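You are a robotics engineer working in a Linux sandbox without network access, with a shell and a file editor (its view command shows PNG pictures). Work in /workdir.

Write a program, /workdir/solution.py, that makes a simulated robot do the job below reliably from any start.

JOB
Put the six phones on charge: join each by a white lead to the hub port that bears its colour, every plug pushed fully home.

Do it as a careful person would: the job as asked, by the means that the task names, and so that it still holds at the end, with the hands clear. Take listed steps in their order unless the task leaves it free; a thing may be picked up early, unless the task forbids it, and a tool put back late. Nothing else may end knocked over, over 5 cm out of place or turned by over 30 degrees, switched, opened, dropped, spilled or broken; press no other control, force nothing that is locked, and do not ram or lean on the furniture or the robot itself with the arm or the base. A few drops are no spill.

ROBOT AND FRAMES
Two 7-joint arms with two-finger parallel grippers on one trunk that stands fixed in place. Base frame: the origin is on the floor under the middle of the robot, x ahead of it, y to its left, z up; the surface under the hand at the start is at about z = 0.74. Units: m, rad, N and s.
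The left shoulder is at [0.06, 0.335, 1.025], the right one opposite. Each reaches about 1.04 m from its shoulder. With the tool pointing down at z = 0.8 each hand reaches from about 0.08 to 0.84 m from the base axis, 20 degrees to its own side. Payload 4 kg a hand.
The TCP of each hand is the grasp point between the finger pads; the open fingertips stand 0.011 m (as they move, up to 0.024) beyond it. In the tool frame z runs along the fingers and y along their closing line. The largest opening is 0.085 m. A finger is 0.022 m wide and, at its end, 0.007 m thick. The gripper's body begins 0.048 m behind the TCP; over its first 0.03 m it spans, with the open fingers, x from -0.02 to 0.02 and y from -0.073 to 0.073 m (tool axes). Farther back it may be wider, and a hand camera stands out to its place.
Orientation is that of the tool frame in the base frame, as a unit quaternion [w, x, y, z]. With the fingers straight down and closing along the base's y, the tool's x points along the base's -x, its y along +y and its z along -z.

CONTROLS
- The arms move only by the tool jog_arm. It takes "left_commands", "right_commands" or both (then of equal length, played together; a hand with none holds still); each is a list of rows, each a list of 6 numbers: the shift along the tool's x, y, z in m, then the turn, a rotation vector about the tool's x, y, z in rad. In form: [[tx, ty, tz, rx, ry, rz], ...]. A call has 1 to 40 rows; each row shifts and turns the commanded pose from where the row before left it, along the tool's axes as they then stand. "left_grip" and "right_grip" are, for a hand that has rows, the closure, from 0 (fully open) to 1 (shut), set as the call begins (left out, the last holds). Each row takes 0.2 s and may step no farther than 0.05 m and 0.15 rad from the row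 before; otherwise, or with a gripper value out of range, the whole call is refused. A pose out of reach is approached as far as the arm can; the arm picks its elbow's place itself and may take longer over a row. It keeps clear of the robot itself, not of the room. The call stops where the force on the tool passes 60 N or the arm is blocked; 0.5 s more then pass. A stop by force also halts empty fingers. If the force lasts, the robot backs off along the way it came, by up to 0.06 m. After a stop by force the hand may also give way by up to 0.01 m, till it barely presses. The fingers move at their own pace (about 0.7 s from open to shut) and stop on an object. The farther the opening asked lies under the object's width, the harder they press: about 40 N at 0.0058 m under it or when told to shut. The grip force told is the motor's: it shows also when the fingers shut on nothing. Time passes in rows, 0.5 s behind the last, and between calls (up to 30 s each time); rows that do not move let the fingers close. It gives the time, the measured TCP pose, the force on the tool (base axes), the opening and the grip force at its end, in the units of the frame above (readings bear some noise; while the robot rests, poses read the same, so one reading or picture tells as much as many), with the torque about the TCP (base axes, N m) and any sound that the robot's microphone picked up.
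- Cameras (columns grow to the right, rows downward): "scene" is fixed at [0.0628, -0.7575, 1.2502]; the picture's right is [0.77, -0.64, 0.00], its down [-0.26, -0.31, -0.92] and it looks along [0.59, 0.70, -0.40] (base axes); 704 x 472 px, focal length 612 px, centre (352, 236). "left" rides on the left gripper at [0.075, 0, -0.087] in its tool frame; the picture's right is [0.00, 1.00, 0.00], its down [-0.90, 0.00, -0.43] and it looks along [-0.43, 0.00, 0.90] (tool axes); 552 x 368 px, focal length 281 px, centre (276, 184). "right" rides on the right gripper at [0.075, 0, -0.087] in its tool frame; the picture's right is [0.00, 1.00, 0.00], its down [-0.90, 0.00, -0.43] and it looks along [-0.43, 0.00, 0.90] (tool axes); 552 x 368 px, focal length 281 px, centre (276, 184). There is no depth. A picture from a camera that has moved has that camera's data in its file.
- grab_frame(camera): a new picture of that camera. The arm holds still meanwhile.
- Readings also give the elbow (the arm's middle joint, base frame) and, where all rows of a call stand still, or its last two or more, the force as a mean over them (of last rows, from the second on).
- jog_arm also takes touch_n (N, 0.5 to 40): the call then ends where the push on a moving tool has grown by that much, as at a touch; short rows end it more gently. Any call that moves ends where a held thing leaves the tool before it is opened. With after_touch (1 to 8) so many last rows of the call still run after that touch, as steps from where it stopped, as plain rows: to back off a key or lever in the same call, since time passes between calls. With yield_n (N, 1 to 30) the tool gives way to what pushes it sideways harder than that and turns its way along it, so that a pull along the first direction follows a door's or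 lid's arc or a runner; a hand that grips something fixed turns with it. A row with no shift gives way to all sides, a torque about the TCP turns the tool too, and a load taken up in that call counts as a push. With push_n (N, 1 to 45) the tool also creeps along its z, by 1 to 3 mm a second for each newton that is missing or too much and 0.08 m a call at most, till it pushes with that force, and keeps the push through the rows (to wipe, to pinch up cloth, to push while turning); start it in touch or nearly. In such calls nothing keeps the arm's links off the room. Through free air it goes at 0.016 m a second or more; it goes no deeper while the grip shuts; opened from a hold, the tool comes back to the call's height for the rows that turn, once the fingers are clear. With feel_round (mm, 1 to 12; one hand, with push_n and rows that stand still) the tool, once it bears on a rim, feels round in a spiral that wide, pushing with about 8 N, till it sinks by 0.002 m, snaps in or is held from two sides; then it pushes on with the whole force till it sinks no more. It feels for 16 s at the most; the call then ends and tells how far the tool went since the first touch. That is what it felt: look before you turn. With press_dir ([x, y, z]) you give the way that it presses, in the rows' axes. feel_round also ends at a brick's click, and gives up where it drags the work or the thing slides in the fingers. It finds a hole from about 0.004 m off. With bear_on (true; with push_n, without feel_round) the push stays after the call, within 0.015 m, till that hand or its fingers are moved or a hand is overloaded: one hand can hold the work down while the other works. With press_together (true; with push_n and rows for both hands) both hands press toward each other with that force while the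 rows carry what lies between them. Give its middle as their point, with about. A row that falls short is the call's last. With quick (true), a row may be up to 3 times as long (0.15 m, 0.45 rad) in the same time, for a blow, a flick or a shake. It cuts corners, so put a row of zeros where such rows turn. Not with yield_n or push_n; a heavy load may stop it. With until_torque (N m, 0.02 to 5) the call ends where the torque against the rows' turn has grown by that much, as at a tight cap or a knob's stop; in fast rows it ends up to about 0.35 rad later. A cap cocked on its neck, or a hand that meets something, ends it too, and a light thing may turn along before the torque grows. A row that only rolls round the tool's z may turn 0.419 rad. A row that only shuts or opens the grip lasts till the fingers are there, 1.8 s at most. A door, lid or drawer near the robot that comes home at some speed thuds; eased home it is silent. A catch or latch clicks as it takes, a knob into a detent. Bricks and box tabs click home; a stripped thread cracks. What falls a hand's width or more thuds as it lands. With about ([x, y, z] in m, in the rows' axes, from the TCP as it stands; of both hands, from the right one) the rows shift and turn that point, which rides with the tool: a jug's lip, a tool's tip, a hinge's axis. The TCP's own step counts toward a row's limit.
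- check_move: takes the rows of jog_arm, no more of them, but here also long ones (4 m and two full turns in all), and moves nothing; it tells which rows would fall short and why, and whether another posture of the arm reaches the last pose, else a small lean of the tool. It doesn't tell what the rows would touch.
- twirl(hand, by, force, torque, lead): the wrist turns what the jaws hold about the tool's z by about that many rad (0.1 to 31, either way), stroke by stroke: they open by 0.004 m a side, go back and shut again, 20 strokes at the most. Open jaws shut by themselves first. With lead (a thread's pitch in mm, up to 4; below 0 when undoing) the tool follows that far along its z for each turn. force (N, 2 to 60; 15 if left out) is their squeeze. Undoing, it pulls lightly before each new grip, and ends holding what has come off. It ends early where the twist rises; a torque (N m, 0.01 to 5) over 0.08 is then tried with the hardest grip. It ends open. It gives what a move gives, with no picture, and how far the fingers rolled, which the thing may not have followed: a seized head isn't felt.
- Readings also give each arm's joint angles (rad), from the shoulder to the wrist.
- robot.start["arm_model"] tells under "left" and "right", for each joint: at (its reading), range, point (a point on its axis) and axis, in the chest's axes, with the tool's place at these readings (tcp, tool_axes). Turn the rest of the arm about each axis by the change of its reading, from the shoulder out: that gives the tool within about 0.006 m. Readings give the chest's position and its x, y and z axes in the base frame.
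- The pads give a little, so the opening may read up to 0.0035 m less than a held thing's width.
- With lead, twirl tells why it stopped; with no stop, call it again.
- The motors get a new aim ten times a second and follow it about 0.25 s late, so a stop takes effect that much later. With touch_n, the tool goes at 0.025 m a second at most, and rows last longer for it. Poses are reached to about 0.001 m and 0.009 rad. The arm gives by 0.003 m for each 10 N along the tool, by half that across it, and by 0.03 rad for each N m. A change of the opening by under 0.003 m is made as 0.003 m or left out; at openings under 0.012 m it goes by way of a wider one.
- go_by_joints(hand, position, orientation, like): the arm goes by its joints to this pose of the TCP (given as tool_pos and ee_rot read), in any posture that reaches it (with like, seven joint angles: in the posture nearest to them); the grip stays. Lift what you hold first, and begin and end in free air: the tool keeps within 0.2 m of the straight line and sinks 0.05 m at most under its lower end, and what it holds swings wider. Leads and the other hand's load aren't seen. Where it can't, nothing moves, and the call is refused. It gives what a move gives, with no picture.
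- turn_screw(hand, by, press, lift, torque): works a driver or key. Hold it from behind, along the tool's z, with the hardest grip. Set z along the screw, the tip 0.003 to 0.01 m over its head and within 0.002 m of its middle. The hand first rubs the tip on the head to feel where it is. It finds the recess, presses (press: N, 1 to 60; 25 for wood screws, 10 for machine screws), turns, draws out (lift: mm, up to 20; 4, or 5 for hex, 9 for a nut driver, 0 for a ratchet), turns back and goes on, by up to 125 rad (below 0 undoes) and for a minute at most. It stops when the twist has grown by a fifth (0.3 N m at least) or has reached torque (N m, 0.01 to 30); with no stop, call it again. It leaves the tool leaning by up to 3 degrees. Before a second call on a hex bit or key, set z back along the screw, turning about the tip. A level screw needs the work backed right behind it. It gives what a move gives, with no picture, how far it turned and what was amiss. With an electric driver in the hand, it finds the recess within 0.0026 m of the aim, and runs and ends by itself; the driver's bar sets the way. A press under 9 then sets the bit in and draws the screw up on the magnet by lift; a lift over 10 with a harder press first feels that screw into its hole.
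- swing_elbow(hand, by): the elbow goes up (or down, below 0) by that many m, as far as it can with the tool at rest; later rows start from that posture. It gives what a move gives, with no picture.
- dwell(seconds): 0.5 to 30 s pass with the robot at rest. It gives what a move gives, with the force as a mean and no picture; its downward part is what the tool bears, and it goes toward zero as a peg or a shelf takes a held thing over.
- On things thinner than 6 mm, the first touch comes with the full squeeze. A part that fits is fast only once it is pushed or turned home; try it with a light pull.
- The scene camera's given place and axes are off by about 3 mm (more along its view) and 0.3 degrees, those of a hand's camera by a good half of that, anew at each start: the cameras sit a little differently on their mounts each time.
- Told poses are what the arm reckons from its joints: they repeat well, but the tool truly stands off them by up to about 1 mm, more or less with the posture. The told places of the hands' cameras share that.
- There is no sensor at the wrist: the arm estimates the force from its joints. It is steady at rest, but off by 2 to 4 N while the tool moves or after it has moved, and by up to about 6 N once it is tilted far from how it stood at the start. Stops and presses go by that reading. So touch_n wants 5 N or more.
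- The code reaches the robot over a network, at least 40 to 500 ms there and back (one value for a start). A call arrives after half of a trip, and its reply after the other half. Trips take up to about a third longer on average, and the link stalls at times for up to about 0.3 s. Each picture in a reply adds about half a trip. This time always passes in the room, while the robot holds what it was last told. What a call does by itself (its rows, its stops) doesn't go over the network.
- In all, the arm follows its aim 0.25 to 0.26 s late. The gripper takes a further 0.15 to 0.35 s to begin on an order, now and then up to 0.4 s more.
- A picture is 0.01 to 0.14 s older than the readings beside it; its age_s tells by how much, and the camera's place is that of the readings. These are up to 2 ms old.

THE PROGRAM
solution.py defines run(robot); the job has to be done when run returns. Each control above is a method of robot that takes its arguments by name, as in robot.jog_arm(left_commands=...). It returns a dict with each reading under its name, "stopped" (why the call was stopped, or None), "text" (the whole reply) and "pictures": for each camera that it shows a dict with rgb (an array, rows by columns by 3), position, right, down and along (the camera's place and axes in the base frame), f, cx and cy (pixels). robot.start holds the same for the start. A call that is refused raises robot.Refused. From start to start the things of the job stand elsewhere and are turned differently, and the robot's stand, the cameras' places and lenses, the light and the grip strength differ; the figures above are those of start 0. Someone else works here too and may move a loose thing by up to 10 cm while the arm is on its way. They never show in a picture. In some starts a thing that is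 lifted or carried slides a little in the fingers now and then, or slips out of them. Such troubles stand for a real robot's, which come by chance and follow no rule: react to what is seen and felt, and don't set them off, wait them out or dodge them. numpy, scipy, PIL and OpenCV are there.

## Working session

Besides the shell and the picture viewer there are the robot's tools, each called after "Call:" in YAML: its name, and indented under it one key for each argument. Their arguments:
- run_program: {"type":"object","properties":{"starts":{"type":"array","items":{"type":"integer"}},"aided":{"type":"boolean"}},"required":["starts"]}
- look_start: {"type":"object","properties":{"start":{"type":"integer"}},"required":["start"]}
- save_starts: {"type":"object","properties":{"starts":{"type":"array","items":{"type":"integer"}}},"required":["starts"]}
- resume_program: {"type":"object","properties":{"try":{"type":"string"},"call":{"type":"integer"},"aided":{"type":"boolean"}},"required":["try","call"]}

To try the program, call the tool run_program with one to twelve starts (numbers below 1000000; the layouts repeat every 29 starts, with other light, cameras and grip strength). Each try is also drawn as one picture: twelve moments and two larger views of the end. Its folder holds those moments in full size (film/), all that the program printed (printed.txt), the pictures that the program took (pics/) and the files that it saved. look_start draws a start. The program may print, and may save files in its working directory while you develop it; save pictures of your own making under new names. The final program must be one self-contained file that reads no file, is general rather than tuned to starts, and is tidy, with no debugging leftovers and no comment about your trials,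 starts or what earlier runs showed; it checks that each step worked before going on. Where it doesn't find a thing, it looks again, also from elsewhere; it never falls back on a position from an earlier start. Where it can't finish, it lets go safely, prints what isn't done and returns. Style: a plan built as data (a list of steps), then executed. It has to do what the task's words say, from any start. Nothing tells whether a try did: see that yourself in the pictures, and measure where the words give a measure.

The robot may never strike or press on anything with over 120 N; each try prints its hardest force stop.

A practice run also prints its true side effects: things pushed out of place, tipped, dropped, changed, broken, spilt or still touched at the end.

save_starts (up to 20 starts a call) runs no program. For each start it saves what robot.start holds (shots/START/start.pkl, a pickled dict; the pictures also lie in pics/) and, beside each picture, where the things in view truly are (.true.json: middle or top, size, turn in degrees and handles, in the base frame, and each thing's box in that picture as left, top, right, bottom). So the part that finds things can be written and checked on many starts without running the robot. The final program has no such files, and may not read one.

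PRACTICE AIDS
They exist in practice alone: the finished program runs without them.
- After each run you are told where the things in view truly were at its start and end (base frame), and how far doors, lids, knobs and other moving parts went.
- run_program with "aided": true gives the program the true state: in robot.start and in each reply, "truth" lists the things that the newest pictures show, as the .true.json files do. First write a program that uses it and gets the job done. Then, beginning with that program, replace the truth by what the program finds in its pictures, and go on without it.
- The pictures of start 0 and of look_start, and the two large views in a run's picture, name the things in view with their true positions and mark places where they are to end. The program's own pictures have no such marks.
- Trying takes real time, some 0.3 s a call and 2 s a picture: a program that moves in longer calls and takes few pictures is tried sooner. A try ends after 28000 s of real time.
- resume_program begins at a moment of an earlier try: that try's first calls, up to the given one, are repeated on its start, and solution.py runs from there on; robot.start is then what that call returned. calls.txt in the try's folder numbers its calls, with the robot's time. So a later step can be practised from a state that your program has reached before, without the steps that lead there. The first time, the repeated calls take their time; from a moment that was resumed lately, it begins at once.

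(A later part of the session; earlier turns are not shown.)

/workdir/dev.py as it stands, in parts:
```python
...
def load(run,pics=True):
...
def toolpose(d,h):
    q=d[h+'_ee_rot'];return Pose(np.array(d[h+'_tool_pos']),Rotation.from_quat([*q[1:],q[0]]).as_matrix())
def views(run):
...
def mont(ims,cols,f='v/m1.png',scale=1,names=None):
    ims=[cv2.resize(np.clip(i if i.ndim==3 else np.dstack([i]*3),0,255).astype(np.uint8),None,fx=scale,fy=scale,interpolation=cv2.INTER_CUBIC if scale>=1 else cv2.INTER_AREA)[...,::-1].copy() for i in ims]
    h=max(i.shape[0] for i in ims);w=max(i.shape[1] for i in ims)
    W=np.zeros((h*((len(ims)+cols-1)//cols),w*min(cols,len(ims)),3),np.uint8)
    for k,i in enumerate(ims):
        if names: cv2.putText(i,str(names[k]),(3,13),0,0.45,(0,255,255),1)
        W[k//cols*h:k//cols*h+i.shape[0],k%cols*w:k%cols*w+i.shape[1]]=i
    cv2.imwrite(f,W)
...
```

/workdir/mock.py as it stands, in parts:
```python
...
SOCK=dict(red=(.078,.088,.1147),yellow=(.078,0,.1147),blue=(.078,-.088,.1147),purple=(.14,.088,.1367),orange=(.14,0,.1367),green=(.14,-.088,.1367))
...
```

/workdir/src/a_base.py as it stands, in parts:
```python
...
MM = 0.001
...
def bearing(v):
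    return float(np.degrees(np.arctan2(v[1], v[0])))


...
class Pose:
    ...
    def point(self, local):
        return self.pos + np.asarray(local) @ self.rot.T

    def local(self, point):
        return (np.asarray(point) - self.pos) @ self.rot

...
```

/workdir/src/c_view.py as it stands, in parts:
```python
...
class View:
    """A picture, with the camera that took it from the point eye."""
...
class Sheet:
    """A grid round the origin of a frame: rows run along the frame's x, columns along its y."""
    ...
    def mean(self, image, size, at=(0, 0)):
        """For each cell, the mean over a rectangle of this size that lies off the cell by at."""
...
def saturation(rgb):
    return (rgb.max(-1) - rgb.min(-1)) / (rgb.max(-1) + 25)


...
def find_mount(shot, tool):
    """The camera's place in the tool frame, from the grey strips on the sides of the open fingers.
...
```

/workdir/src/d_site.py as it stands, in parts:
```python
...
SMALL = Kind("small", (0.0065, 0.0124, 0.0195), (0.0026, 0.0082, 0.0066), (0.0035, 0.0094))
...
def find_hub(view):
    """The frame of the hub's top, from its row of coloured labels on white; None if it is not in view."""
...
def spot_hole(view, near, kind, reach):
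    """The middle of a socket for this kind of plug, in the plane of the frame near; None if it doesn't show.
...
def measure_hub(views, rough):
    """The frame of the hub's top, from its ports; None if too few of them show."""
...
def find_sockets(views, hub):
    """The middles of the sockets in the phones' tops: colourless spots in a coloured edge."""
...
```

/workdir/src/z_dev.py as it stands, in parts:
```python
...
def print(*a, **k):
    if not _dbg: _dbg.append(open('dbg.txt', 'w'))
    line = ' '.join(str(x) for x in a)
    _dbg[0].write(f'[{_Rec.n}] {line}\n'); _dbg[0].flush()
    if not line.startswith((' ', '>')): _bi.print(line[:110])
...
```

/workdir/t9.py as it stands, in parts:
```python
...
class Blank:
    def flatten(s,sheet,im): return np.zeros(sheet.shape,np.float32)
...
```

Call:
run_program:
  starts: [29,32,34,35,41,13,14,15,45,18,19,20]
  aided: true

```text
start 29: the program ran to its end; ended at 2026 s after 1042 calls; force stops 0; side effects: none; picture: runs/026_start29/film.png
truly, at the start (base frame, m): white charging lead middle [0.623, 0.325, 0.742]; large lead plug middle [0.748, 0.356, 0.744], turned -85.0 degrees; small lead plug middle [0.751, 0.314, 0.743], turned -85.0 degrees; white charging lead middle [0.611, 0.237, 0.742]; large lead plug middle [0.735, 0.205, 0.744], turned -114.0 degrees; small lead plug middle [0.718, 0.167, 0.743], turned -114.0 degrees; white charging lead middle [0.465, 0.127, 0.742]; large lead plug middle [0.585, 0.161, 0.744], turned -75.0 degrees; small lead plug middle [0.596, 0.12, 0.743], turned -75.0 degrees; white charging lead middle [0.64, -0.23, 0.744]; large lead plug middle [0.744, -0.152, 0.744], turned -89.0 degrees; small lead plug middle [0.744, -0.194, 0.743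], turned -89.0 degrees; white charging lead middle [0.658, -0.397, 0.745]; large lead plug middle [0.784, -0.367, 0.744], turned -94.0 degrees; small lead plug middle [0.781, -0.409, 0.743], turned -94.0 degrees; white charging lead middle [0.585, -0.422, 0.742]
truly, at the end (base frame, m): white charging lead middle [0.639, 0.066, 0.844]; large lead plug middle [0.522, 0.055, 0.793], turned -92.0 degrees; small lead plug middle [0.662, 0.039, 0.929], turned -87.0 degrees; white charging lead middle [0.611, 0.071, 0.844]; large lead plug middle [0.522, 0.013, 0.793], turned -91.0 degrees; small lead plug middle [0.6, 0.038, 0.907], turned -89.0 degrees; white charging lead middle [0.627, 0.016, 0.892]; large lead plug middle [0.522, -0.029, 0.793], turned -91.0 degrees; small lead plug middle [0.661, -0.05, 0.929], turned -87.0 degrees; white charging lead middle [0.637, -0.235, 0.745]; large lead plug middle [0.746, -0.181, 0.744], turned -106.0 degrees; small lead plug middle [0.745, -0.198, 0.744], turned -90.0 degrees; white charging lead middle [0.619, -0.016, 0.899]; large lead plug middle [0.522, -0.071, 0.793], turned -90.0 degrees; small lead plug middle [0.6, -0.05, 0.907], turned -88.0 degrees; white charging lead middle [0.648, -0.089, 0.91]
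port 4: plug it into the phone: the top beside the socket was not felt
port 6: pick a lead up: the fingers could not get round the plug
port 6: pick a lead up: the fingers could not get round the plug
port 6: pick a lead up: the fingers could not get round the plug
port 6: pick a lead up: the fingers could not get round the plug
Not done: port 6: pick a lead up. Phones that are not on charge: blue.

start 32: the program ran to its end; ended at 1401 s after 714 calls; force stops 0; side effects: charge lead is still touched; charge lead a does not stay where it was left; picture: runs/026_start32/film.png
truly, at the start (base frame, m): white charging lead middle [0.386, 0.468, 0.742]; large lead plug middle [0.514, 0.468, 0.744], turned -100.0 degrees; small lead plug middle [0.507, 0.426, 0.743], turned -100.0 degrees; white charging lead middle [0.517, 0.362, 0.743]; large lead plug middle [0.641, 0.4, 0.744], turned -83.0 degrees; small lead plug middle [0.644, 0.361, 0.743], turned -85.0 degrees; white charging lead middle [0.498, 0.339, 0.744]; large lead plug middle [0.62, 0.298, 0.744], turned -120.0 degrees; small lead plug middle [0.6, 0.261, 0.743], turned -118.0 degrees; white charging lead middle [0.589, -0.059, 0.796]; large lead plug middle [0.675, -0.033, 0.744], turned -89.0 degrees; small lead plug middle [0.675, -0.075, 0.744], turned -89.0 degrees; white charging lead middle [0.521, -0.154, 0.742]; large lead plug middle [0.649, -0.157, 0.744], turned -101.0 degrees; small lead plug middle [0.641, -0.198, 0.743], turned -101.0 degrees; white charging lead middle [0.444, -0.242, 0.742]
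truly, at the end (base frame, m): white charging lead middle [0.541, 0.164, 0.846]; large lead plug middle [0.422, 0.155, 0.793], turned -91.0 degrees; small lead plug middle [0.562, 0.139, 0.929], turned -87.0 degrees; white charging lead middle [0.503, 0.168, 0.843]; large lead plug middle [0.422, 0.113, 0.793], turned -90.0 degrees; small lead plug middle [0.5, 0.138, 0.907], turned -87.0 degrees; white charging lead middle [0.531, 0.113, 0.895]; large lead plug middle [0.423, 0.071, 0.793], turned -90.0 degrees; small lead plug middle [0.562, 0.05, 0.929], turned -87.0 degrees; white charging lead middle [0.589, -0.059, 0.796]; large lead plug middle [0.675, -0.033, 0.744], turned -89.0 degrees; small lead plug middle [0.675, -0.075, 0.744], turned -89.0 degrees; white charging lead middle [0.453, -0.26, 0.965]; large lead plug middle [0.51, -0.262, 0.778], turned -175.0 degrees; small lead plug middle [0.419, -0.292, 0.967], turned -38.0 degrees; white charging lead middle [0.519, 0.084, 0.899]
port 5: plug it into the phone: the plug slipped out of the right hand
port 5: take its other plug: the right arm did not get where it was sent: stopped (left hand): the arm was blo
port 5: take its other plug: the right arm did not get where it was sent: None
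port 5: take its other plug: the right arm did not get where it was sent: None
port 5: take its other plug: the right arm did not get where it was sent: None
port 5: take its other plug: the right arm did not get where it was sent: None
port 5: take its other plug: the right arm did not get where it was sent: None
port 5: take its other plug: the right arm did not get where it was sent: None
port 5: take its other plug: the right arm did not get where it was sent: None
port 5: take its other plug: the right arm did not get where it was sent: None
Not done: port 5: take its other plug. Phones that are not on charge: green, blue.

start 34: the program ran to its end; ended at 2359 s after 1303 calls; force stops 0; side effects: none; picture: runs/026_start34/film.png
truly, at the start (base frame, m): white charging lead middle [0.505, 0.361, 0.742]; large lead plug middle [0.621, 0.407, 0.744], turned -70.0 degrees; small lead plug middle [0.635, 0.367, 0.743], turned -70.0 degrees; white charging lead middle [0.3, 0.276, 0.742]; large lead plug middle [0.422, 0.316, 0.744], turned -81.0 degrees; small lead plug middle [0.428, 0.274, 0.743], turned -81.0 degrees; white charging lead middle [0.537, 0.157, 0.742]; large lead plug middle [0.59, 0.1, 0.744], turned -78.0 degrees; small lead plug middle [0.599, 0.059, 0.743], turned -78.0 degrees; white charging lead middle [0.459, -0.195, 0.742]; large lead plug middle [0.59, -0.184, 0.744], turned -117.0 degrees; small lead plug middle [0.57, -0.221, 0.743], turned -117.0 degrees; white charging lead middle [0.311, -0.192, 0.743]; large lead plug middle [0.441, -0.171, 0.744], turned -101.0 degrees; small lead plug middle [0.432, -0.212, 0.743], turned -101.0 degrees; white charging lead middle [0.513, -0.281, 0.742]
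truly, at the end (base frame, m): white charging lead middle [0.494, 0.117, 0.846]; small lead plug middle [0.512, 0.088, 0.929], turned -87.0 degrees; white charging lead middle [0.454, 0.107, 0.846]; large lead plug middle [0.372, 0.062, 0.793], turned -88.0 degrees; small lead plug middle [0.45, 0.088, 0.907], turned -88.0 degrees; white charging lead middle [0.462, 0.044, 0.884]; large lead plug middle [0.372, 0.021, 0.794], turned 91.0 degrees; small lead plug middle [0.512, 0.0, 0.929], turned -87.0 degrees; white charging lead middle [0.481, -0.027, 0.918]; large lead plug middle [0.372, -0.063, 0.793], turned -90.0 degrees; small lead plug middle [0.512, -0.088, 0.929], turned -87.0 degrees; white charging lead middle [0.463, -0.056, 0.905]; large lead plug middle [0.372, -0.105, 0.793], turned -90.0 degrees; small lead plug middle [0.45, -0.087, 0.907], turned -87.0 degrees; white charging lead middle [0.447, 0.061, 0.885]; large lead plug middle [0.372, -0.021, 0.793], turned -90.0 degrees
port 2: hold both plugs tip first: the hanging plug was not seen
port 2: take its other plug: the hanging plug was not seen
port 3: plug it into the hub: the plug did not go in
port 3: plug it into the hub: the plug did not go in
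All six phones are on charge.
2359.3

start 35: the program ran to its end; ended at 1801 s after 941 calls; force stops 0; side effects: none; picture: runs/026_start35/film.png
truly, at the start (base frame, m): white charging lead middle [0.478, 0.161, 0.744]; large lead plug middle [0.573, 0.24, 0.744], turned -55.0 degrees; small lead plug middle [0.597, 0.206, 0.743], turned -55.0 degrees; white charging lead middle [0.354, 0.331, 0.742]; large lead plug middle [0.471, 0.278, 0.744], turned -124.0 degrees; small lead plug middle [0.447, 0.243, 0.743], turned -124.0 degrees; white charging lead middle [0.385, 0.189, 0.742]; large lead plug middle [0.513, 0.203, 0.744], turned -93.0 degrees; small lead plug middle [0.51, 0.161, 0.743], turned -93.0 degrees; white charging lead middle [0.454, -0.27, 0.744]; large lead plug middle [0.577, -0.303, 0.744], turned -117.0 degrees; small lead plug middle [0.558, -0.34, 0.743], turned -117.0 degrees; white charging lead middle [0.34, -0.297, 0.742]; large lead plug middle [0.468, -0.31, 0.744], turned -105.0 degrees; small lead plug middle [0.457, -0.35, 0.743], turned -105.0 degrees; white charging lead middle [0.331, -0.457, 0.742]
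truly, at the end (base frame, m): white charging lead middle [0.477, 0.061, 0.854]; large lead plug middle [0.372, 0.013, 0.793], turned -91.0 degrees; small lead plug middle [0.45, 0.038, 0.907], turned -87.0 degrees; white charging lead middle [0.491, 0.063, 0.849]; large lead plug middle [0.372, 0.055, 0.793], turned -91.0 degrees; small lead plug middle [0.511, 0.038, 0.93], turned -87.0 degrees; white charging lead middle [0.481, 0.013, 0.897]; large lead plug middle [0.372, -0.029, 0.793], turned -91.0 degrees; small lead plug middle [0.512, -0.05, 0.929], turned -87.0 degrees; white charging lead middle [0.452, -0.09, 0.9]; large lead plug middle [0.372, -0.155, 0.793], turned -90.0 degrees; small lead plug middle [0.45, -0.138, 0.907], turned -88.0 degrees; white charging lead middle [0.496, -0.093, 0.909]; large lead plug middle [0.372, -0.113, 0.793], turned -90.0 degrees; small lead plug middle [0.512, -0.138, 0.929], turned -87.0 degrees; white charging lead middle [0.469, -0.017, 0.899]
port 3: hold both plugs tip first: the hanging plug was not seen
All six phones are on charge.
1801.1

start 41: the program ran to its end; ended at 1754 s after 941 calls; force stops 0; side effects: none; picture: runs/026_start41/film.png
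truly, at the start (base frame, m): white charging lead middle [0.282, 0.167, 0.742]; large lead plug middle [0.387, 0.241, 0.744], turned -64.0 degrees; small lead plug middle [0.405, 0.203, 0.743], turned -64.0 degrees; white charging lead middle [0.542, 0.017, 0.771]; large lead plug middle [0.62, 0.102, 0.744], turned -51.0 degrees; small lead plug middle [0.646, 0.07, 0.743], turned -51.0 degrees; white charging lead middle [0.503, 0.019, 0.742]; large lead plug middle [0.605, -0.034, 0.744], turned -106.0 degrees; small lead plug middle [0.594, -0.074, 0.743], turned -106.0 degrees; white charging lead middle [0.49, -0.337, 0.745]; large lead plug middle [0.616, -0.363, 0.744], turned -117.0 degrees; small lead plug middle [0.597, -0.4, 0.743], turned -117.0 degrees; white charging lead middle [0.334, -0.391, 0.742]; large lead plug middle [0.45, -0.446, 0.744], turned -125.0 degrees; small lead plug middle [0.426, -0.481, 0.743], turned -125.0 degrees; white charging lead middle [0.49, -0.508, 0.742]
truly, at the end (base frame, m): white charging lead middle [0.491, -0.039, 0.847]; large lead plug middle [0.372, -0.045, 0.793], turned -92.0 degrees; small lead plug middle [0.513, -0.062, 0.929], turned -87.0 degrees; white charging lead middle [0.459, -0.024, 0.858]; large lead plug middle [0.372, -0.087, 0.793], turned -91.0 degrees; small lead plug middle [0.45, -0.062, 0.907], turned -87.0 degrees; white charging lead middle [0.477, -0.071, 0.872]; large lead plug middle [0.372, -0.129, 0.793], turned -91.0 degrees; small lead plug middle [0.512, -0.15, 0.929], turned -87.0 degrees; white charging lead middle [0.458, -0.213, 0.916]; large lead plug middle [0.373, -0.255, 0.793], turned -90.0 degrees; small lead plug middle [0.447, -0.238, 0.907], turned -89.0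 degrees; white charging lead middle [0.487, -0.192, 0.925]; large lead plug middle [0.372, -0.213, 0.793], turned -91.0 degrees; small lead plug middle [0.512, -0.238, 0.929], turned -87.0 degrees; white charging lead middle [0.457, -0.12, 0.905]
port 1: hold both plugs tip first: the hanging plug was not seen
All six phones are on charge.
1753.7

start 13: the program ran to its end; ended at 1995 s after 1105 calls; force stops 0; side effects: none; picture: runs/026_start13/film.png
truly, at the start (base frame, m): white charging lead middle [0.62, 0.328, 0.742]; large lead plug middle [0.74, 0.372, 0.744], turned -79.0 degrees; small lead plug middle [0.748, 0.33, 0.743], turned -79.0 degrees; white charging lead middle [0.638, 0.28, 0.745]; large lead plug middle [0.712, 0.251, 0.744], turned -59.0 degrees; small lead plug middle [0.734, 0.215, 0.743], turned -59.0 degrees; white charging lead middle [0.521, 0.211, 0.742]; large lead plug middle [0.64, 0.257, 0.744], turned -78.0 degrees; small lead plug middle [0.649, 0.216, 0.743], turned -78.0 degrees; white charging lead middle [0.601, -0.242, 0.742]; large lead plug middle [0.713, -0.212, 0.744], turned -62.0 degrees; small lead plug middle [0.733, -0.249, 0.743], turned -62.0 degrees; white charging lead middle [0.491, -0.354, 0.742]; large lead plug middle [0.59, -0.272, 0.744], turned -60.0 degrees; small lead plug middle [0.611, -0.308, 0.743], turned -60.0 degrees; white charging lead middle [0.579, -0.405, 0.742]
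truly, at the end (base frame, m): white charging lead middle [0.642, 0.114, 0.847]; large lead plug middle [0.522, 0.105, 0.793], turned -91.0 degrees; small lead plug middle [0.662, 0.088, 0.929], turned -87.0 degrees; white charging lead middle [0.582, -0.023, 0.865]; large lead plug middle [0.522, 0.021, 0.793], turned 90.0 degrees; small lead plug middle [0.662, 0.0, 0.929], turned -87.0 degrees; white charging lead middle [0.628, 0.118, 0.859]; large lead plug middle [0.522, 0.063, 0.793], turned -90.0 degrees; small lead plug middle [0.6, 0.088, 0.907], turned -87.0 degrees; white charging lead middle [0.606, -0.037, 0.907]; large lead plug middle [0.522, -0.105, 0.793], turned -90.0 degrees; small lead plug middle [0.6, -0.087, 0.907], turned -87.0 degrees; white charging lead middle [0.635, -0.036, 0.91]; large lead plug middle [0.522, -0.063, 0.793], turned -90.0 degrees; small lead plug middle [0.662, -0.088, 0.929], turned -88.0 degrees; white charging lead middle [0.617, 0.04, 0.898]
port 3: hold both plugs tip first: the plug does not hang handily
port 4: hold both plugs tip first: the hanging plug was not seen
port 4: plug it into the phone: the plug did not go in
port 5: hold both plugs tip first: the hanging plug was not seen
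port 6: hold both plugs tip first: the hanging plug was not seen
All six phones are on charge.
1995.2

start 14: the program ran to its end; ended at 557 s after 330 calls; force stops 0; side effects: none; picture: runs/026_start14/film.png
truly, at the start (base frame, m): white charging lead middle [0.571, 0.194, 0.744]; large lead plug middle [0.665, 0.19, 0.744], turned -54.0 degrees; small lead plug middle [0.69, 0.157, 0.743], turned -54.0 degrees; white charging lead middle [0.474, 0.222, 0.742]; large lead plug middle [0.601, 0.239, 0.744], turned -91.0 degrees; small lead plug middle [0.6, 0.198, 0.743], turned -92.0 degrees; white charging lead middle [0.447, 0.179, 0.743]; large lead plug middle [0.579, 0.138, 0.744], turned -109.0 degrees; small lead plug middle [0.541, 0.118, 0.743], turned -103.0 degrees; white charging lead middle [0.499, -0.368, 0.743]; large lead plug middle [0.625, -0.352, 0.744], turned -95.0 degrees; small lead plug middle [0.621, -0.394, 0.743], turned -95.0 degrees; white charging lead middle [0.376, -0.337, 0.742]; large lead plug middle [0.491, -0.393, 0.744], turned -125.0 degrees; small lead plug middle [0.467, -0.427, 0.743], turned -125.0 degrees; white charging lead middle [0.549, -0.447, 0.742]
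truly, at the end (base frame, m): white charging lead middle [0.571, 0.194, 0.744]; large lead plug middle [0.665, 0.19, 0.744], turned -54.0 degrees; small lead plug middle [0.69, 0.157, 0.743], turned -54.0 degrees; white charging lead middle [0.474, 0.222, 0.742]; large lead plug middle [0.601, 0.239, 0.744], turned -91.0 degrees; small lead plug middle [0.6, 0.198, 0.743], turned -92.0 degrees; white charging lead middle [0.447, 0.179, 0.743]; large lead plug middle [0.579, 0.138, 0.744], turned -109.0 degrees; small lead plug middle [0.541, 0.118, 0.743], turned -103.0 degrees; white charging lead middle [0.499, -0.368, 0.743]; large lead plug middle [0.625, -0.352, 0.744], turned -95.0 degrees; small lead plug middle [0.621, -0.394, 0.743], turned -95.0 degrees; white charging lead middle [0.376, -0.337, 0.742]; large lead plug middle [0.491, -0.393, 0.744], turned -125.0 degrees; small lead plug middle [0.467, -0.427, 0.743], turned -125.0 degrees; white charging lead middle [0.549, -0.447, 0.742]
find the hub and the phones: the hub and the six phones were not found
find the hub and the phones: the hub and the six phones were not found
find the hub and the phones: the hub and the six phones were not found
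find the hub and the phones: the hub and the six phones were not found
find the hub and the phones: the hub and the six phones were not found
find the hub and the phones: the hub and the six phones were not found
find the hub and the phones: the hub and the six phones were not found
find the hub and the phones: the hub and the six phones were not found
find the hub and the phones: the hub and the six phones were not found
find the hub and the phones: the hub and the six phones were not found
Not done: find the hub and the phones. Phones that are not on charge: red, orange, yellow, green, blue, purple

start 15: the program ran to its end; ended at 1541 s after 893 calls; force stops 0; side effects: none; picture: runs/026_start15/film.png
truly, at the start (base frame, m): white charging lead middle [0.443, 0.37, 0.742]; large lead plug middle [0.563, 0.414, 0.744], turned -79.0 degrees; small lead plug middle [0.571, 0.373, 0.743], turned -79.0 degrees; white charging lead middle [0.602, 0.241, 0.742]; large lead plug middle [0.71, 0.203, 0.744], turned -97.0 degrees; small lead plug middle [0.705, 0.161, 0.743], turned -97.0 degrees; white charging lead middle [0.474, 0.24, 0.742]; large lead plug middle [0.601, 0.22, 0.744], turned -109.0 degrees; small lead plug middle [0.587, 0.18, 0.743], turned -109.0 degrees; white charging lead middle [0.46, -0.209, 0.742]; large lead plug middle [0.588, -0.205, 0.744], turned -97.0 degrees; small lead plug middle [0.582, -0.246, 0.743], turned -97.0 degrees; white charging lead middle [0.421, -0.359, 0.742]; large lead plug middle [0.528, -0.287, 0.744], turned -65.0 degrees; small lead plug middle [0.545, -0.325, 0.743], turned -65.0 degrees; white charging lead middle [0.585, -0.403, 0.742]
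truly, at the end (base frame, m): white charging lead middle [0.588, 0.115, 0.844]; small lead plug middle [0.608, 0.088, 0.929], turned -87.0 degrees; white charging lead middle [0.56, 0.128, 0.844]; large lead plug middle [0.473, 0.063, 0.793], turned -90.0 degrees; small lead plug middle [0.55, 0.088, 0.907], turned -88.0 degrees; white charging lead middle [0.576, 0.061, 0.891]; large lead plug middle [0.473, 0.021, 0.793], turned -90.0 degrees; small lead plug middle [0.611, 0.0, 0.929], turned -87.0 degrees; white charging lead middle [0.57, -0.051, 0.9]; large lead plug middle [0.472, -0.105, 0.793], turned -90.0 degrees; small lead plug middle [0.55, -0.088, 0.907], turned -87.0 degrees; white charging lead middle [0.588, -0.029, 0.904]; large lead plug middle [0.472, -0.063, 0.793], turned -91.0 degrees; small lead plug middle [0.612, -0.088, 0.929], turned -87.0 degrees; white charging lead middle [0.564, 0.048, 0.897]; large lead plug middle [0.473, -0.021, 0.793], turned -90.0 degrees
port 3: hold both plugs tip first: the fingers missed the hanging plug
All six phones are on charge.
1541.3

start 45: the program ran to its end; ended at 2125 s after 913 calls; force stops 0; side effects: none; picture: runs/026_start45/film.png
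truly, at the start (base frame, m): white charging lead middle [0.486, 0.182, 0.743]; large lead plug middle [0.607, 0.225, 0.744], turned -80.0 degrees; small lead plug middle [0.613, 0.185, 0.743], turned -82.0 degrees; white charging lead middle [0.287, 0.253, 0.742]; large lead plug middle [0.415, 0.259, 0.744], turned -97.0 degrees; small lead plug middle [0.41, 0.217, 0.743], turned -97.0 degrees; white charging lead middle [0.425, 0.144, 0.743]; large lead plug middle [0.55, 0.143, 0.745], turned -101.0 degrees; small lead plug middle [0.549, 0.111, 0.743], turned -96.0 degrees; white charging lead middle [0.461, -0.355, 0.742]; large lead plug middle [0.563, -0.277, 0.744], turned -62.0 degrees; small lead plug middle [0.582, -0.314, 0.743], turned -62.0 degrees; white charging lead middle [0.316, -0.32, 0.743]; large lead plug middle [0.445, -0.313, 0.744], turned -97.0 degrees; small lead plug middle [0.438, -0.358, 0.744], turned -96.0 degrees; white charging lead middle [0.384, -0.454, 0.742]
truly, at the end (base frame, m): white charging lead middle [0.453, 0.052, 0.833]; large lead plug middle [0.372, 0.013, 0.793], turned -91.0 degrees; small lead plug middle [0.45, 0.038, 0.907], turned -88.0 degrees; white charging lead middle [0.492, 0.061, 0.849]; large lead plug middle [0.372, 0.055, 0.793], turned -92.0 degrees; small lead plug middle [0.512, 0.038, 0.929], turned -87.0 degrees; white charging lead middle [0.479, 0.013, 0.894]; large lead plug middle [0.372, -0.029, 0.793], turned -90.0 degrees; small lead plug middle [0.512, -0.05, 0.929], turned -87.0 degrees; white charging lead middle [0.485, -0.074, 0.907]; large lead plug middle [0.372, -0.113, 0.793], turned -91.0 degrees; small lead plug middle [0.512, -0.137, 0.929], turned -87.0 degrees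; white charging lead middle [0.455, -0.095, 0.903]; large lead plug middle [0.372, -0.155, 0.793], turned -91.0 degrees; small lead plug middle [0.45, -0.138, 0.907], turned -89.0 degrees; white charging lead middle [0.469, -0.017, 0.899]
All six phones are on charge.
2124.9

start 18: the program ran to its end; ended at 1811 s after 917 calls; force stops 0; side effects: none; picture: runs/026_start18/film.png
truly, at the start (base frame, m): white charging lead middle [0.529, 0.302, 0.742]; large lead plug middle [0.657, 0.3, 0.744], turned -100.0 degrees; small lead plug middle [0.649, 0.258, 0.743], turned -100.0 degrees; white charging lead middle [0.33, 0.183, 0.743]; large lead plug middle [0.454, 0.214, 0.744], turned -86.0 degrees; small lead plug middle [0.457, 0.172, 0.744], turned -85.0 degrees; white charging lead middle [0.483, 0.162, 0.742]; large lead plug middle [0.611, 0.172, 0.744], turned -95.0 degrees; small lead plug middle [0.607, 0.13, 0.743], turned -95.0 degrees; white charging lead middle [0.522, -0.308, 0.742]; large lead plug middle [0.65, -0.311, 0.744], turned -100.0 degrees; small lead plug middle [0.642, -0.352, 0.743], turned -100.0 degrees; white charging lead middle [0.368, -0.423, 0.742]; large lead plug middle [0.494, -0.401, 0.744], turned -89.0 degrees; small lead plug middle [0.494, -0.443, 0.743], turned -89.0 degrees; white charging lead middle [0.439, -0.507, 0.742]
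truly, at the end (base frame, m): white charging lead middle [0.541, 0.012, 0.849]; large lead plug middle [0.422, 0.005, 0.793], turned -91.0 degrees; small lead plug middle [0.559, -0.012, 0.929], turned -87.0 degrees; white charging lead middle [0.529, -0.037, 0.895]; large lead plug middle [0.422, -0.079, 0.793], turned -91.0 degrees; small lead plug middle [0.562, -0.1, 0.929], turned -87.0 degrees; white charging lead middle [0.526, 0.01, 0.858]; large lead plug middle [0.422, -0.037, 0.793], turned -90.0 degrees; small lead plug middle [0.5, -0.012, 0.907], turned -87.0 degrees; white charging lead middle [0.503, -0.141, 0.902]; large lead plug middle [0.422, -0.205, 0.793], turned -90.0 degrees; small lead plug middle [0.5, -0.187, 0.907], turned -87.0 degrees; white charging lead middle [0.546, -0.143, 0.906]; large lead plug middle [0.422, -0.163, 0.793], turned -91.0 degrees; small lead plug middle [0.562, -0.188, 0.929], turned -87.0 degrees; white charging lead middle [0.518, -0.067, 0.9]
port 2: pick a lead up: the fingers could not get round the plug
All six phones are on charge.
1810.5

start 19: the program ran to its end; ended at 2229 s after 1063 calls; force stops 0; side effects: none; picture: runs/026_start19/film.png
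truly, at the start (base frame, m): white charging lead middle [0.499, 0.214, 0.745]; large lead plug middle [0.606, 0.284, 0.744], turned -69.0 degrees; small lead plug middle [0.621, 0.245, 0.743], turned -69.0 degrees; white charging lead middle [0.337, 0.283, 0.742]; large lead plug middle [0.464, 0.262, 0.744], turned -108.0 degrees; small lead plug middle [0.45, 0.223, 0.743], turned -108.0 degrees; white charging lead middle [0.334, 0.121, 0.742]; large lead plug middle [0.443, 0.171, 0.744], turned -60.0 degrees; small lead plug middle [0.465, 0.135, 0.743], turned -60.0 degrees; white charging lead middle [0.525, -0.212, 0.745]; large lead plug middle [0.59, -0.107, 0.744], turned -93.0 degrees; small lead plug middle [0.588, -0.149, 0.743], turned -93.0 degrees; white charging lead middle [0.489, -0.289, 0.742]; large lead plug middle [0.619, -0.269, 0.744], turned -112.0 degrees; small lead plug middle [0.603, -0.308, 0.743], turned -112.0 degrees; white charging lead middle [0.373, -0.489, 0.741]
truly, at the end (base frame, m): white charging lead middle [0.491, 0.06, 0.848]; large lead plug middle [0.372, 0.055, 0.793], turned -91.0 degrees; small lead plug middle [0.512, 0.038, 0.929], turned -87.0 degrees; white charging lead middle [0.453, 0.053, 0.833]; large lead plug middle [0.372, 0.013, 0.793], turned -90.0 degrees; small lead plug middle [0.45, 0.038, 0.907], turned -87.0 degrees; white charging lead middle [0.478, 0.014, 0.893]; large lead plug middle [0.372, -0.029, 0.793], turned -90.0 degrees; small lead plug middle [0.512, -0.05, 0.929], turned -87.0 degrees; white charging lead middle [0.4, -0.123, 0.836]; large lead plug middle [0.372, -0.155, 0.793], turned -90.0 degrees; small lead plug middle [0.45, -0.138, 0.907], turned 92.0 degrees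; white charging lead middle [0.494, -0.093, 0.904]; large lead plug middle [0.372, -0.113, 0.793], turned -90.0 degrees; small lead plug middle [0.512, -0.138, 0.929], turned -87.0 degrees; white charging lead middle [0.469, -0.017, 0.899]
port 6: take its other plug: the hanging plug was not seen
port 6: plug it into the phone: the top beside the socket was not felt
port 6: plug it into the phone: the top beside the socket was not felt
All six phones are on charge.
2228.8

start 20: the program ran to its end; ended at 1732 s after 929 calls; force stops 0; side effects: none; picture: runs/026_start20/film.png
truly, at the start (base frame, m): white charging lead middle [0.458, 0.25, 0.742]; large lead plug middle [0.582, 0.213, 0.744], turned -115.0 degrees; small lead plug middle [0.562, 0.177, 0.743], turned -116.0 degrees; white charging lead middle [0.32, 0.299, 0.743]; large lead plug middle [0.435, 0.248, 0.744], turned -122.0 degrees; small lead plug middle [0.415, 0.211, 0.743], turned -124.0 degrees; white charging lead middle [0.363, 0.171, 0.742]; large lead plug middle [0.491, 0.186, 0.744], turned -93.0 degrees; small lead plug middle [0.488, 0.144, 0.743], turned -93.0 degrees; white charging lead middle [0.369, -0.229, 0.742]; large lead plug middle [0.499, -0.252, 0.744], turned -128.0 degrees; small lead plug middle [0.473, -0.285, 0.743], turned -128.0 degrees; white charging lead middle [0.478, -0.4, 0.743]; large lead plug middle [0.594, -0.358, 0.744], turned -86.0 degrees; small lead plug middle [0.611, -0.398, 0.743], turned -78.0 degrees; white charging lead middle [0.413, -0.422, 0.743]
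truly, at the end (base frame, m): white charging lead middle [0.492, 0.063, 0.843]; large lead plug middle [0.372, 0.055, 0.793], turned -92.0 degrees; small lead plug middle [0.513, 0.038, 0.929], turned -87.0 degrees; white charging lead middle [0.452, 0.064, 0.844]; large lead plug middle [0.372, 0.013, 0.793], turned -90.0 degrees; small lead plug middle [0.45, 0.038, 0.907], turned -88.0 degrees; white charging lead middle [0.48, 0.012, 0.893]; large lead plug middle [0.372, -0.029, 0.793], turned -90.0 degrees; small lead plug middle [0.512, -0.05, 0.929], turned -87.0 degrees; white charging lead middle [0.456, -0.108, 0.901]; large lead plug middle [0.373, -0.155, 0.793], turned -90.0 degrees; small lead plug middle [0.45, -0.138, 0.907], turned -90.0 degrees; white charging lead middle [0.495, -0.093, 0.908]; large lead plug middle [0.372, -0.113, 0.793], turned -91.0 degrees; small lead plug middle [0.512, -0.138, 0.929], turned -89.0 degrees; white charging lead middle [0.47, -0.017, 0.899]
port 4: take its other plug: the right arm has no safe way to [ 0.125 -0.263  1.455]
All six phones are on charge.
1731.8
```

```bash
cd /workdir; grep -n "port 6" -A4 runs/026_start29/dbg.txt | cut -c1-230 | head -60; echo; tail -42 runs/026_start32/dbg.txt | cut -c1-200
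```

```text
245:[736] > port 6: turn to it 1410.7
246:[736] > port 6: pick a lead up 1410.7
247-[742]   plugs right (0.2, 0.26) s[ 0.225 -0.144] 0 0.91 0.00 c1.61; l[ 0.223 -0.101] 2 0.88 0.00 c5.80;
248-[749]    pinch right small 0 3.7
249:[751] port 6: pick a lead up: the fingers could not get round the plug
250:[751] > port 6: pick a lead up 1446.9
251-[755]   plugs right (0.2, 0.26) s[ 0.224 -0.144] 2 0.92 0.00 c2.81; l[ 0.223 -0.101] 2 0.88 0.00 c5.80;
252-[759]   plugs right (0.3, 0.1) s[ 0.225 -0.143] 0 0.96 0.00 c2.81; l[ 0.223 -0.102] 0 0.96 0.00 c5.79;
253-[763]   plugs right (0, 0.24)
254-[769]    drag right small [-0.   -0.08  0.  ] -1.7
255:[772] > port 6: pick a lead up 1485.5
256-[776]   plugs left (0.2, 0.26) s[0.05  0.129] 32 0.69 0.01 c10.21;
257-[780]   plugs left (0.3, 0.1) s[ 0.223 -0.147] -4 0.86 0.00 c12.19; l[ 0.222 -0.103] 0 0.81 0.00 c7.12;
258-[784]   plugs left (0, 0.24) l[-0.249  0.093] 19 0.68 0.02 c5.93;
259-[788]   plugs right (0.2, 0.26) s[ 0.225 -0.147] 0 0.91 0.00 c3.98; l[ 0.224 -0.101] 4 0.87 0.00 c5.80;
--
264:[807] port 6: pick a lead up: the fingers could not get round the plug
265:[807] > port 6: pick a lead up 1553.0
266-[811]   plugs right (0.2, 0.26) s[ 0.224 -0.147] 0 0.94 0.00 c5.18; l[ 0.223 -0.102] 2 0.89 0.00 c5.79;
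267-[815]   plugs right (0.3, 0.1) l[ 0.223 -0.102] 2 0.96 0.00 c5.79; s[ 0.224 -0.147] -2 0.93 0.00 c5.19;
268-[819]   plugs left (0.2, 0.26)
269-[823]   plugs left (0.3, 0.1) s[ 0.222 -0.147] -4 0.85 0.00 c13.39; l[ 0.22  -0.102] 0 0.79 0.00 c11.61;
--
273:[840] > port 6: pick a lead up 1617.2
274-[844]   plugs left (0.2, 0.26)
275-[848]   plugs left (0.3, 0.1) s[ 0.224 -0.148] -4 0.84 0.00 c14.59; s[ 0.22  -0.103] -2 0.83 0.00 c9.61;
276-[852]   plugs left (0, 0.24)
277-[856]   plugs right (0.2, 0.26) s[ 0.227 -0.147] 0 0.92 0.00 c6.37; l[ 0.224 -0.101] 4 0.89 0.00 c5.80;
--
281:[875] > port 6: pick a lead up 1690.3
282-[879]   plugs left (0.2, 0.26) s[0.051 0.129] 32 0.70 0.01 c10.21;
283-[883]   plugs left (0.3, 0.1) l[ 0.223 -0.124] -11 0.85 0.22 c7.85; s[ 0.225 -0.148] -2 0.80 0.32 c15.56;
284-[887]   plugs left (0, 0.24)
285-[891]   plugs right (0.2, 0.26) l[ 0.224 -0.122] -9 0.93 0.22 c5.08; s[ 0.226 -0.146] 0 0.92 0.28 c7.22;
--
289:[908] port 6: pick a lead up: the fingers could not get round the plug
290:[908] > port 6: pick a lead up 1753.3
291-[912]   plugs left (0.2, 0.26)
292-[916]   plugs left (0.3, 0.1) s[ 0.224 -0.145] -4 0.86 0.33 c15.57; s[ 0.222 -0.122] -13 0.80 0.17 c15.90;
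293-[920]   plugs left (0, 0.24)
294-[924]   plugs right (0.2, 0.26) s[ 0.226 -0.147] 0 0.92 0.20 c6.98; l[ 0.225 -0.122] -7 0.91 0.19 c6.19;
--
298:[941] > port 6: pick a lead up 1819.8
299-[945]   plugs left (0.2, 0.26) s[0.051 0.129] 32 0.70 0.01 c10.20;
300-[949]   plugs left (0.3, 0.1) s[ 0.223 -0.131] -19 0.81 0.67 c16.53; s[ 0.224 -0.147] -4 0.74 0.90 c21.78;
301-[953]   plugs left (0, 0.24)
302-[957]   plugs right (0.2, 0.26) l[ 0.226 -0.13 ] -13 0.87 0.77 c11.42; s[ 0.226 -0.147] 0 0.82 0.83 c8.87;
--
306:[974] > port 6: pick a lead up 1887.6
307-[978]   plugs left (0.2, 0.26) s[0.05 0.13] 32 0.68 0.01 c10.21;
308-[982]   plugs left (0.3, 0.1) s[ 0.224 -0.132] -17 0.83 0.64 c18.86; s[ 0.224 -0.149] -2 0.73 0.88 c22.94;
309-[986]   plugs left (0, 0.24)
310-[990]   plugs right (0.2, 0.26) l[ 0.225 -0.13 ] -15 0.88 0.75 c11.38; s[ 0.225 -0.147] 0 0.85 0.81 c10.01;
--
314:[1007] port 6: pick a lead up: the fingers could not get round the plug
315:[1007] > port 6: pick a lead up 1950.8
316-[1011]   plugs left (0.2, 0.26)
317-[1015]   plugs left (0.3, 0.1) s[ 0.223 -0.131] -19 0.82 0.63 c16.41; s[ 0.224 -0.147] -4 0.74 0.88 c24.14;
318-[1019]   plugs left (0, 0.24)
319-[1023]   plugs right (0.2, 0.26) l[ 0.225 -0.129] -13 0.87 0.72 c11.29; s[ 0.225 -0.147] 0 0.84 0.79 c11.14;

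[626]     push [ 1.  -0.7 -9.1] [-3.  2. 22.]
[631] > port 5: turn to it 1219.2
[631] > port 5: pick a lead up 1219.2
[637]   plugs right (0.2, 0.26) l[ 0.225 -0.205] -9 0.95 0.00 c3.41; s[ 0.219 -0.247] -11 0.94 0.00 c0.74; s[ 0.253 -0.124] 2 0.93 0.00 c1.30; l[ 0.251 -0.081] 2 0.92 0.00 c4.08;
[644]    pinch right small 0 0.1
[647] > port 5: take its other plug 1253.5
[665]    hang left [-3. -1. -1.] ypr [-3. -1. -1.]
[665]     far 0.88 err [0.8 0.4 1.4] yaw -0 tilt 1/1
[667]     near 0.89 err [0.9 0.4 1.1] yaw 1 tilt 1/1
[669]     near 0.65 err [1.2 0.7 1.1] yaw 1 tilt 1/1
[671]     held 0.62 err [0.8 1.  1.1] yaw 1 tilt 0/1 moved [ 0.  -0.2  0. ] grip [-0.5  0.1 -4.7] lean 35
[671] > port 5: hold both plugs tip first 1306.8
[693]    hang right [14. -8. 12.] ypr [18.  1.  2.]
[693]     far 0.74 err [ 0.4 -0.6  0.2] yaw -1 tilt 2/2
[695]     near 0.73 err [ 0.7 -0.3  0.5] yaw -2 tilt 1/2
[697]     near 0.59 err [ 0.6 -1.   0.5] yaw -2 tilt 1/2
[699]     held 0.53 err [ 0.3 -0.5  0.6] yaw -2 tilt 1/2 moved [0.3 0.1 0.2] grip [-0.9 -0.1 -4.5] lean 35
[699] > port 5: plug it into the phone 1375.6
[700]    STOPPED go_by_joints stopped (right hand): the held thing left the tool; the commanded pose is now the measured one
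[700] port 5: plug it into the phone: the plug slipped out of the right hand
[700] > port 5: take its other plug 1377.8
[701]    STOPPED go_by_joints stopped (left hand): the arm was blocked; the commanded pose is now the measured one
[701] port 5: take its other plug: the right arm did not get where it was sent: stopped (left hand): the arm was blocked; the commanded pose is now the measured one
[701] > port 5: take its other plug 1381.4
[702] port 5: take its other plug: the right arm did not get where it was sent: None
[702] > port 5: take its other plug 1383.0
[703] port 5: take its other plug: the right arm did not get where it was sent: None
[703] > port 5: take its other plug 1384.2
[704] port 5: take its other plug: the right arm did not get where it was sent: None
[704] > port 5: take its other plug 1385.3
[705] port 5: take its other plug: the right arm did not get where it was sent: None
[705] > port 5: take its other plug 1386.5
[706] port 5: take its other plug: the right arm did not get where it was sent: None
[706] > port 5: take its other plug 1387.7
[707] port 5: take its other plug: the right arm did not get where it was sent: None
[707] > port 5: take its other plug 1388.8
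[708] port 5: take its other plug: the right arm did not get where it was sent: None
[708] > port 5: take its other plug 1390.0
[709] port 5: take its other plug: the right arm did not get where it was sent: None
[711]    heard thud jog_arm 1394.3
[712]    heard thud jog_arm 1396.5
[714] Not done: port 5: take its other plug. Phones that are not on charge: green, blue.
```

```bash
cd /workdir && export OMP_NUM_THREADS=1 OPENBLAS_NUM_THREADS=1; cat > t42.py <<'EOF'
from dev import *
V=views('runs/026_start14')[:14]
L=[v for v in V if v[1]=='left']
for i,h,v,st,t in L[:9]:
    r=find_hub(v);print(i,v.eye.round(3),None if r is None else (r.pos.round(3),bearing(r.rot[:,0])))
rough=find_hub(L[1][2]);vs=[x[2] for x in L[2:6]]
if rough:
  for n in (2,3,4):
    hub=measure_hub(vs[:n],rough);print(n,hub and hub.pos)
    if hub:
        S=find_sockets(vs[:n],hub);print(np.array([hub.local(s) for s in S]).round(4))
mont([x[2].rgb for x in L[1:5]],2,names=[x[0] for x in L[1:5]])
EOF
python3 t42.py
```

```text
1 [0.433 0.199 1.106] None
5 [ 0.421 -0.     1.27 ] (array([ 0.422, -0.101,  0.781]), 0.0)
7 [ 0.452 -0.172  1.201] (array([ 0.421, -0.102,  0.781]), 0.0)
9 [ 0.452 -0.03   1.201] (array([ 0.422, -0.1  ,  0.781]), 0.0)
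11 [ 0.482 -0.101  1.201] (array([ 0.422, -0.059,  0.781]), 0.0)
13 [ 0.422 -0.081  1.202] (array([ 0.421, -0.101,  0.781]), 0.0)
15 [ 0.5  -0.08  1.22] (array([ 0.422, -0.059,  0.781]), 0.0)
17 [ 0.451 -0.13   1.201] (array([ 0.421, -0.102,  0.781]), 0.0)
19 [0.452 0.012 1.201] (array([ 0.422, -0.1  ,  0.781]), 0.0)
2 [ 0.4215 -0.1001  0.7797]
[[0.1409 0.0002 0.1371]
 [0.0786 0.0002 0.1146]
 [0.1411 0.0889 0.1366]]
3 [ 0.4215 -0.1002  0.7797]
[[0.1409 0.0003 0.137 ]
 [0.0786 0.0001 0.1145]]
4 [ 0.4214 -0.1003  0.7797]
[[0.141  0.0003 0.1371]
 [0.0787 0.0002 0.1145]]
```

View /workdir/v/m1.png

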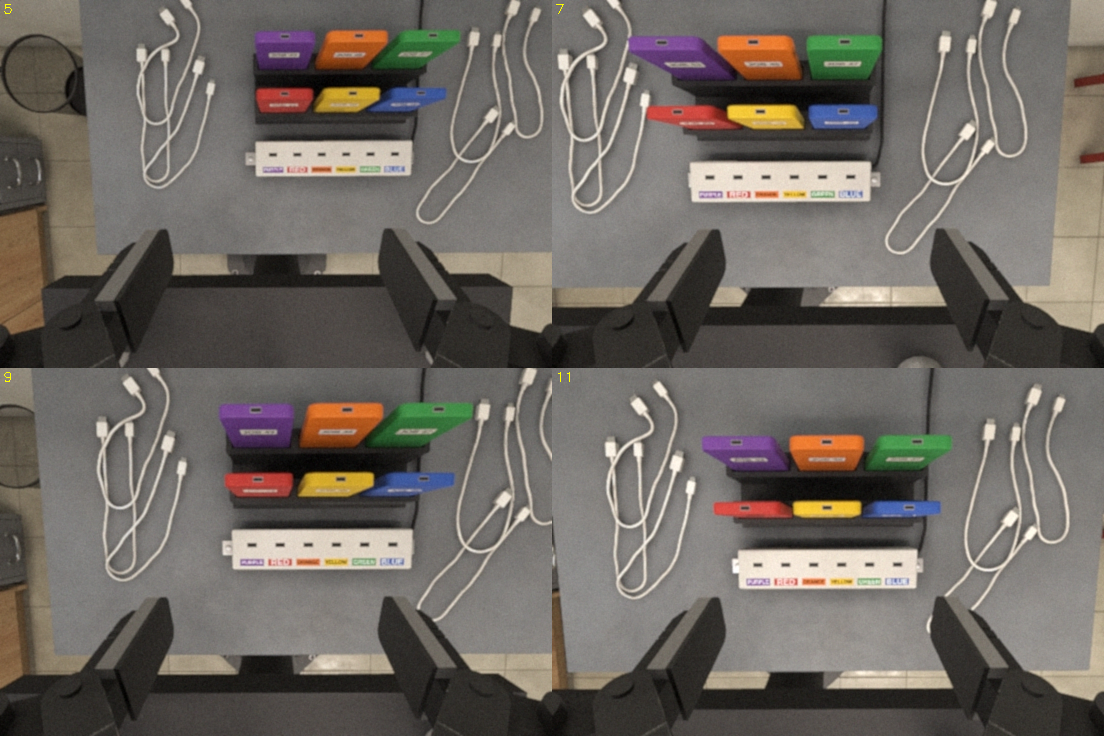

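```bash
cd /workdir && export OMP_NUM_THREADS=1 OPENBLAS_NUM_THREADS=1; cat > t42.py <<'EOF'
from dev import *
from mock import SOCK
import dev
def survey_views(run):
    f=open(run+'/log.pkl','rb');st={};out=[];m=None
    for i in range(16):
        n,k,r=pickle.load(f)
        if isinstance(r,str): continue
        st.update(r)
        if n=='grab_frame' and k['camera']=='left':
            p=r['pictures']['left'];p['rgb']=cv2.imdecode(p['rgb'],1);T=toolpose(st,'left')
            if m is None: m=find_mount(p,T)
            out.append(View(p,T.point(m)))
    return out
if __name__=='__main__':
  for run in ('runs/026_start14','runs/026_start15'):
    V=survey_views(run);vs=V[2:4];hub=measure_hub(vs,find_hub(V[1]));ims=[]
    for c,p in SOCK.items():
        fr=Pose(hub.point(p),hub.rot);o=[]
        for v in vs:
            sheet=Sheet(fr,.012,.03,MM);flat=v.flatten(sheet,saturation(v.rgb))
            around=[sheet.mean(flat,(0.005,0.01),(0,y)) for y in (-.013,.013)]+[sheet.mean(flat,(0.0015,0.012),(x,0))+.1 for x in (-.0042,.0042)]
            m=tuple(sheet.middle);sc=np.min(around,0)-sheet.mean(flat,(0.004,0.01))
            h=spot_hole(v,fr,SMALL,.004)
            o.append(f"{np.round([a[m] for a in around],2)} in {sheet.mean(flat,(0.004,0.01))[m]:.2f} best {sc[m[0]-2:m[0]+3,m[1]-2:m[1]+3].max():.2f} hole {spot_hole.c:.2f}")
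            ims.append(v.flatten(Sheet(fr,.012,.022,.25*MM)))
        print(c,*o)
    if '14' in run: A=ims
  mont(A+ims,6)
EOF
python3 t42.py
```

```text
red [0.61 0.61 0.66 0.6 ] in 0.33 best 0.28 hole 0.13 [0.62 0.62 0.66 0.56] in 0.28 best 0.35 hole 0.11
yellow [0.7  0.7  0.72 0.65] in 0.37 best 0.29 hole 0.20 [0.71 0.71 0.75 0.67] in 0.42 best 0.29 hole 0.19
blue [0.52 0.51 0.55 0.5 ] in 0.13 best 0.37 hole 0.12 [0.51 0.52 0.58 0.44] in 0.16 best 0.34 hole 0.11
purple [0.42 0.42 0.49 0.37] in 0.12 best 0.30 hole 0.13 [0.42 0.42 0.49 0.33] in 0.13 best 0.29 hole 0.16
orange [0.72 0.72 0.77 0.64] in 0.32 best 0.37 hole 0.18 [0.72 0.72 0.78 0.59] in 0.38 best 0.36 hole 0.16
green [0.44 0.45 0.5  0.39] in 0.17 best 0.28 hole 0.14 [0.44 0.45 0.52 0.37] in 0.18 best 0.26 hole 0.13
red [0.61 0.61 0.63 0.64] in 0.28 best 0.33 hole 0.34 [0.63 0.62 0.62 0.66] in 0.24 best 0.38 hole 0.36
yellow [0.69 0.67 0.7  0.7 ] in 0.38 best 0.29 hole 0.40 [0.72 0.72 0.7  0.74] in 0.33 best 0.37 hole 0.46
blue [0.51 0.5  0.55 0.53] in 0.12 best 0.40 hole 0.23 [0.53 0.51 0.52 0.55] in 0.12 best 0.42 hole 0.35
purple [0.41 0.41 0.39 0.4 ] in 0.12 best 0.30 hole 0.36 [0.42 0.42 0.38 0.38] in 0.14 best 0.31 hole 0.35
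orange [0.7  0.7  0.69 0.69] in 0.29 best 0.41 hole 0.39 [0.72 0.71 0.66 0.67] in 0.32 best 0.42 hole 0.44
green [0.45 0.45 0.48 0.47] in 0.17 best 0.29 hole 0.27 [0.46 0.45 0.46 0.44] in 0.18 best 0.29 hole 0.38
```

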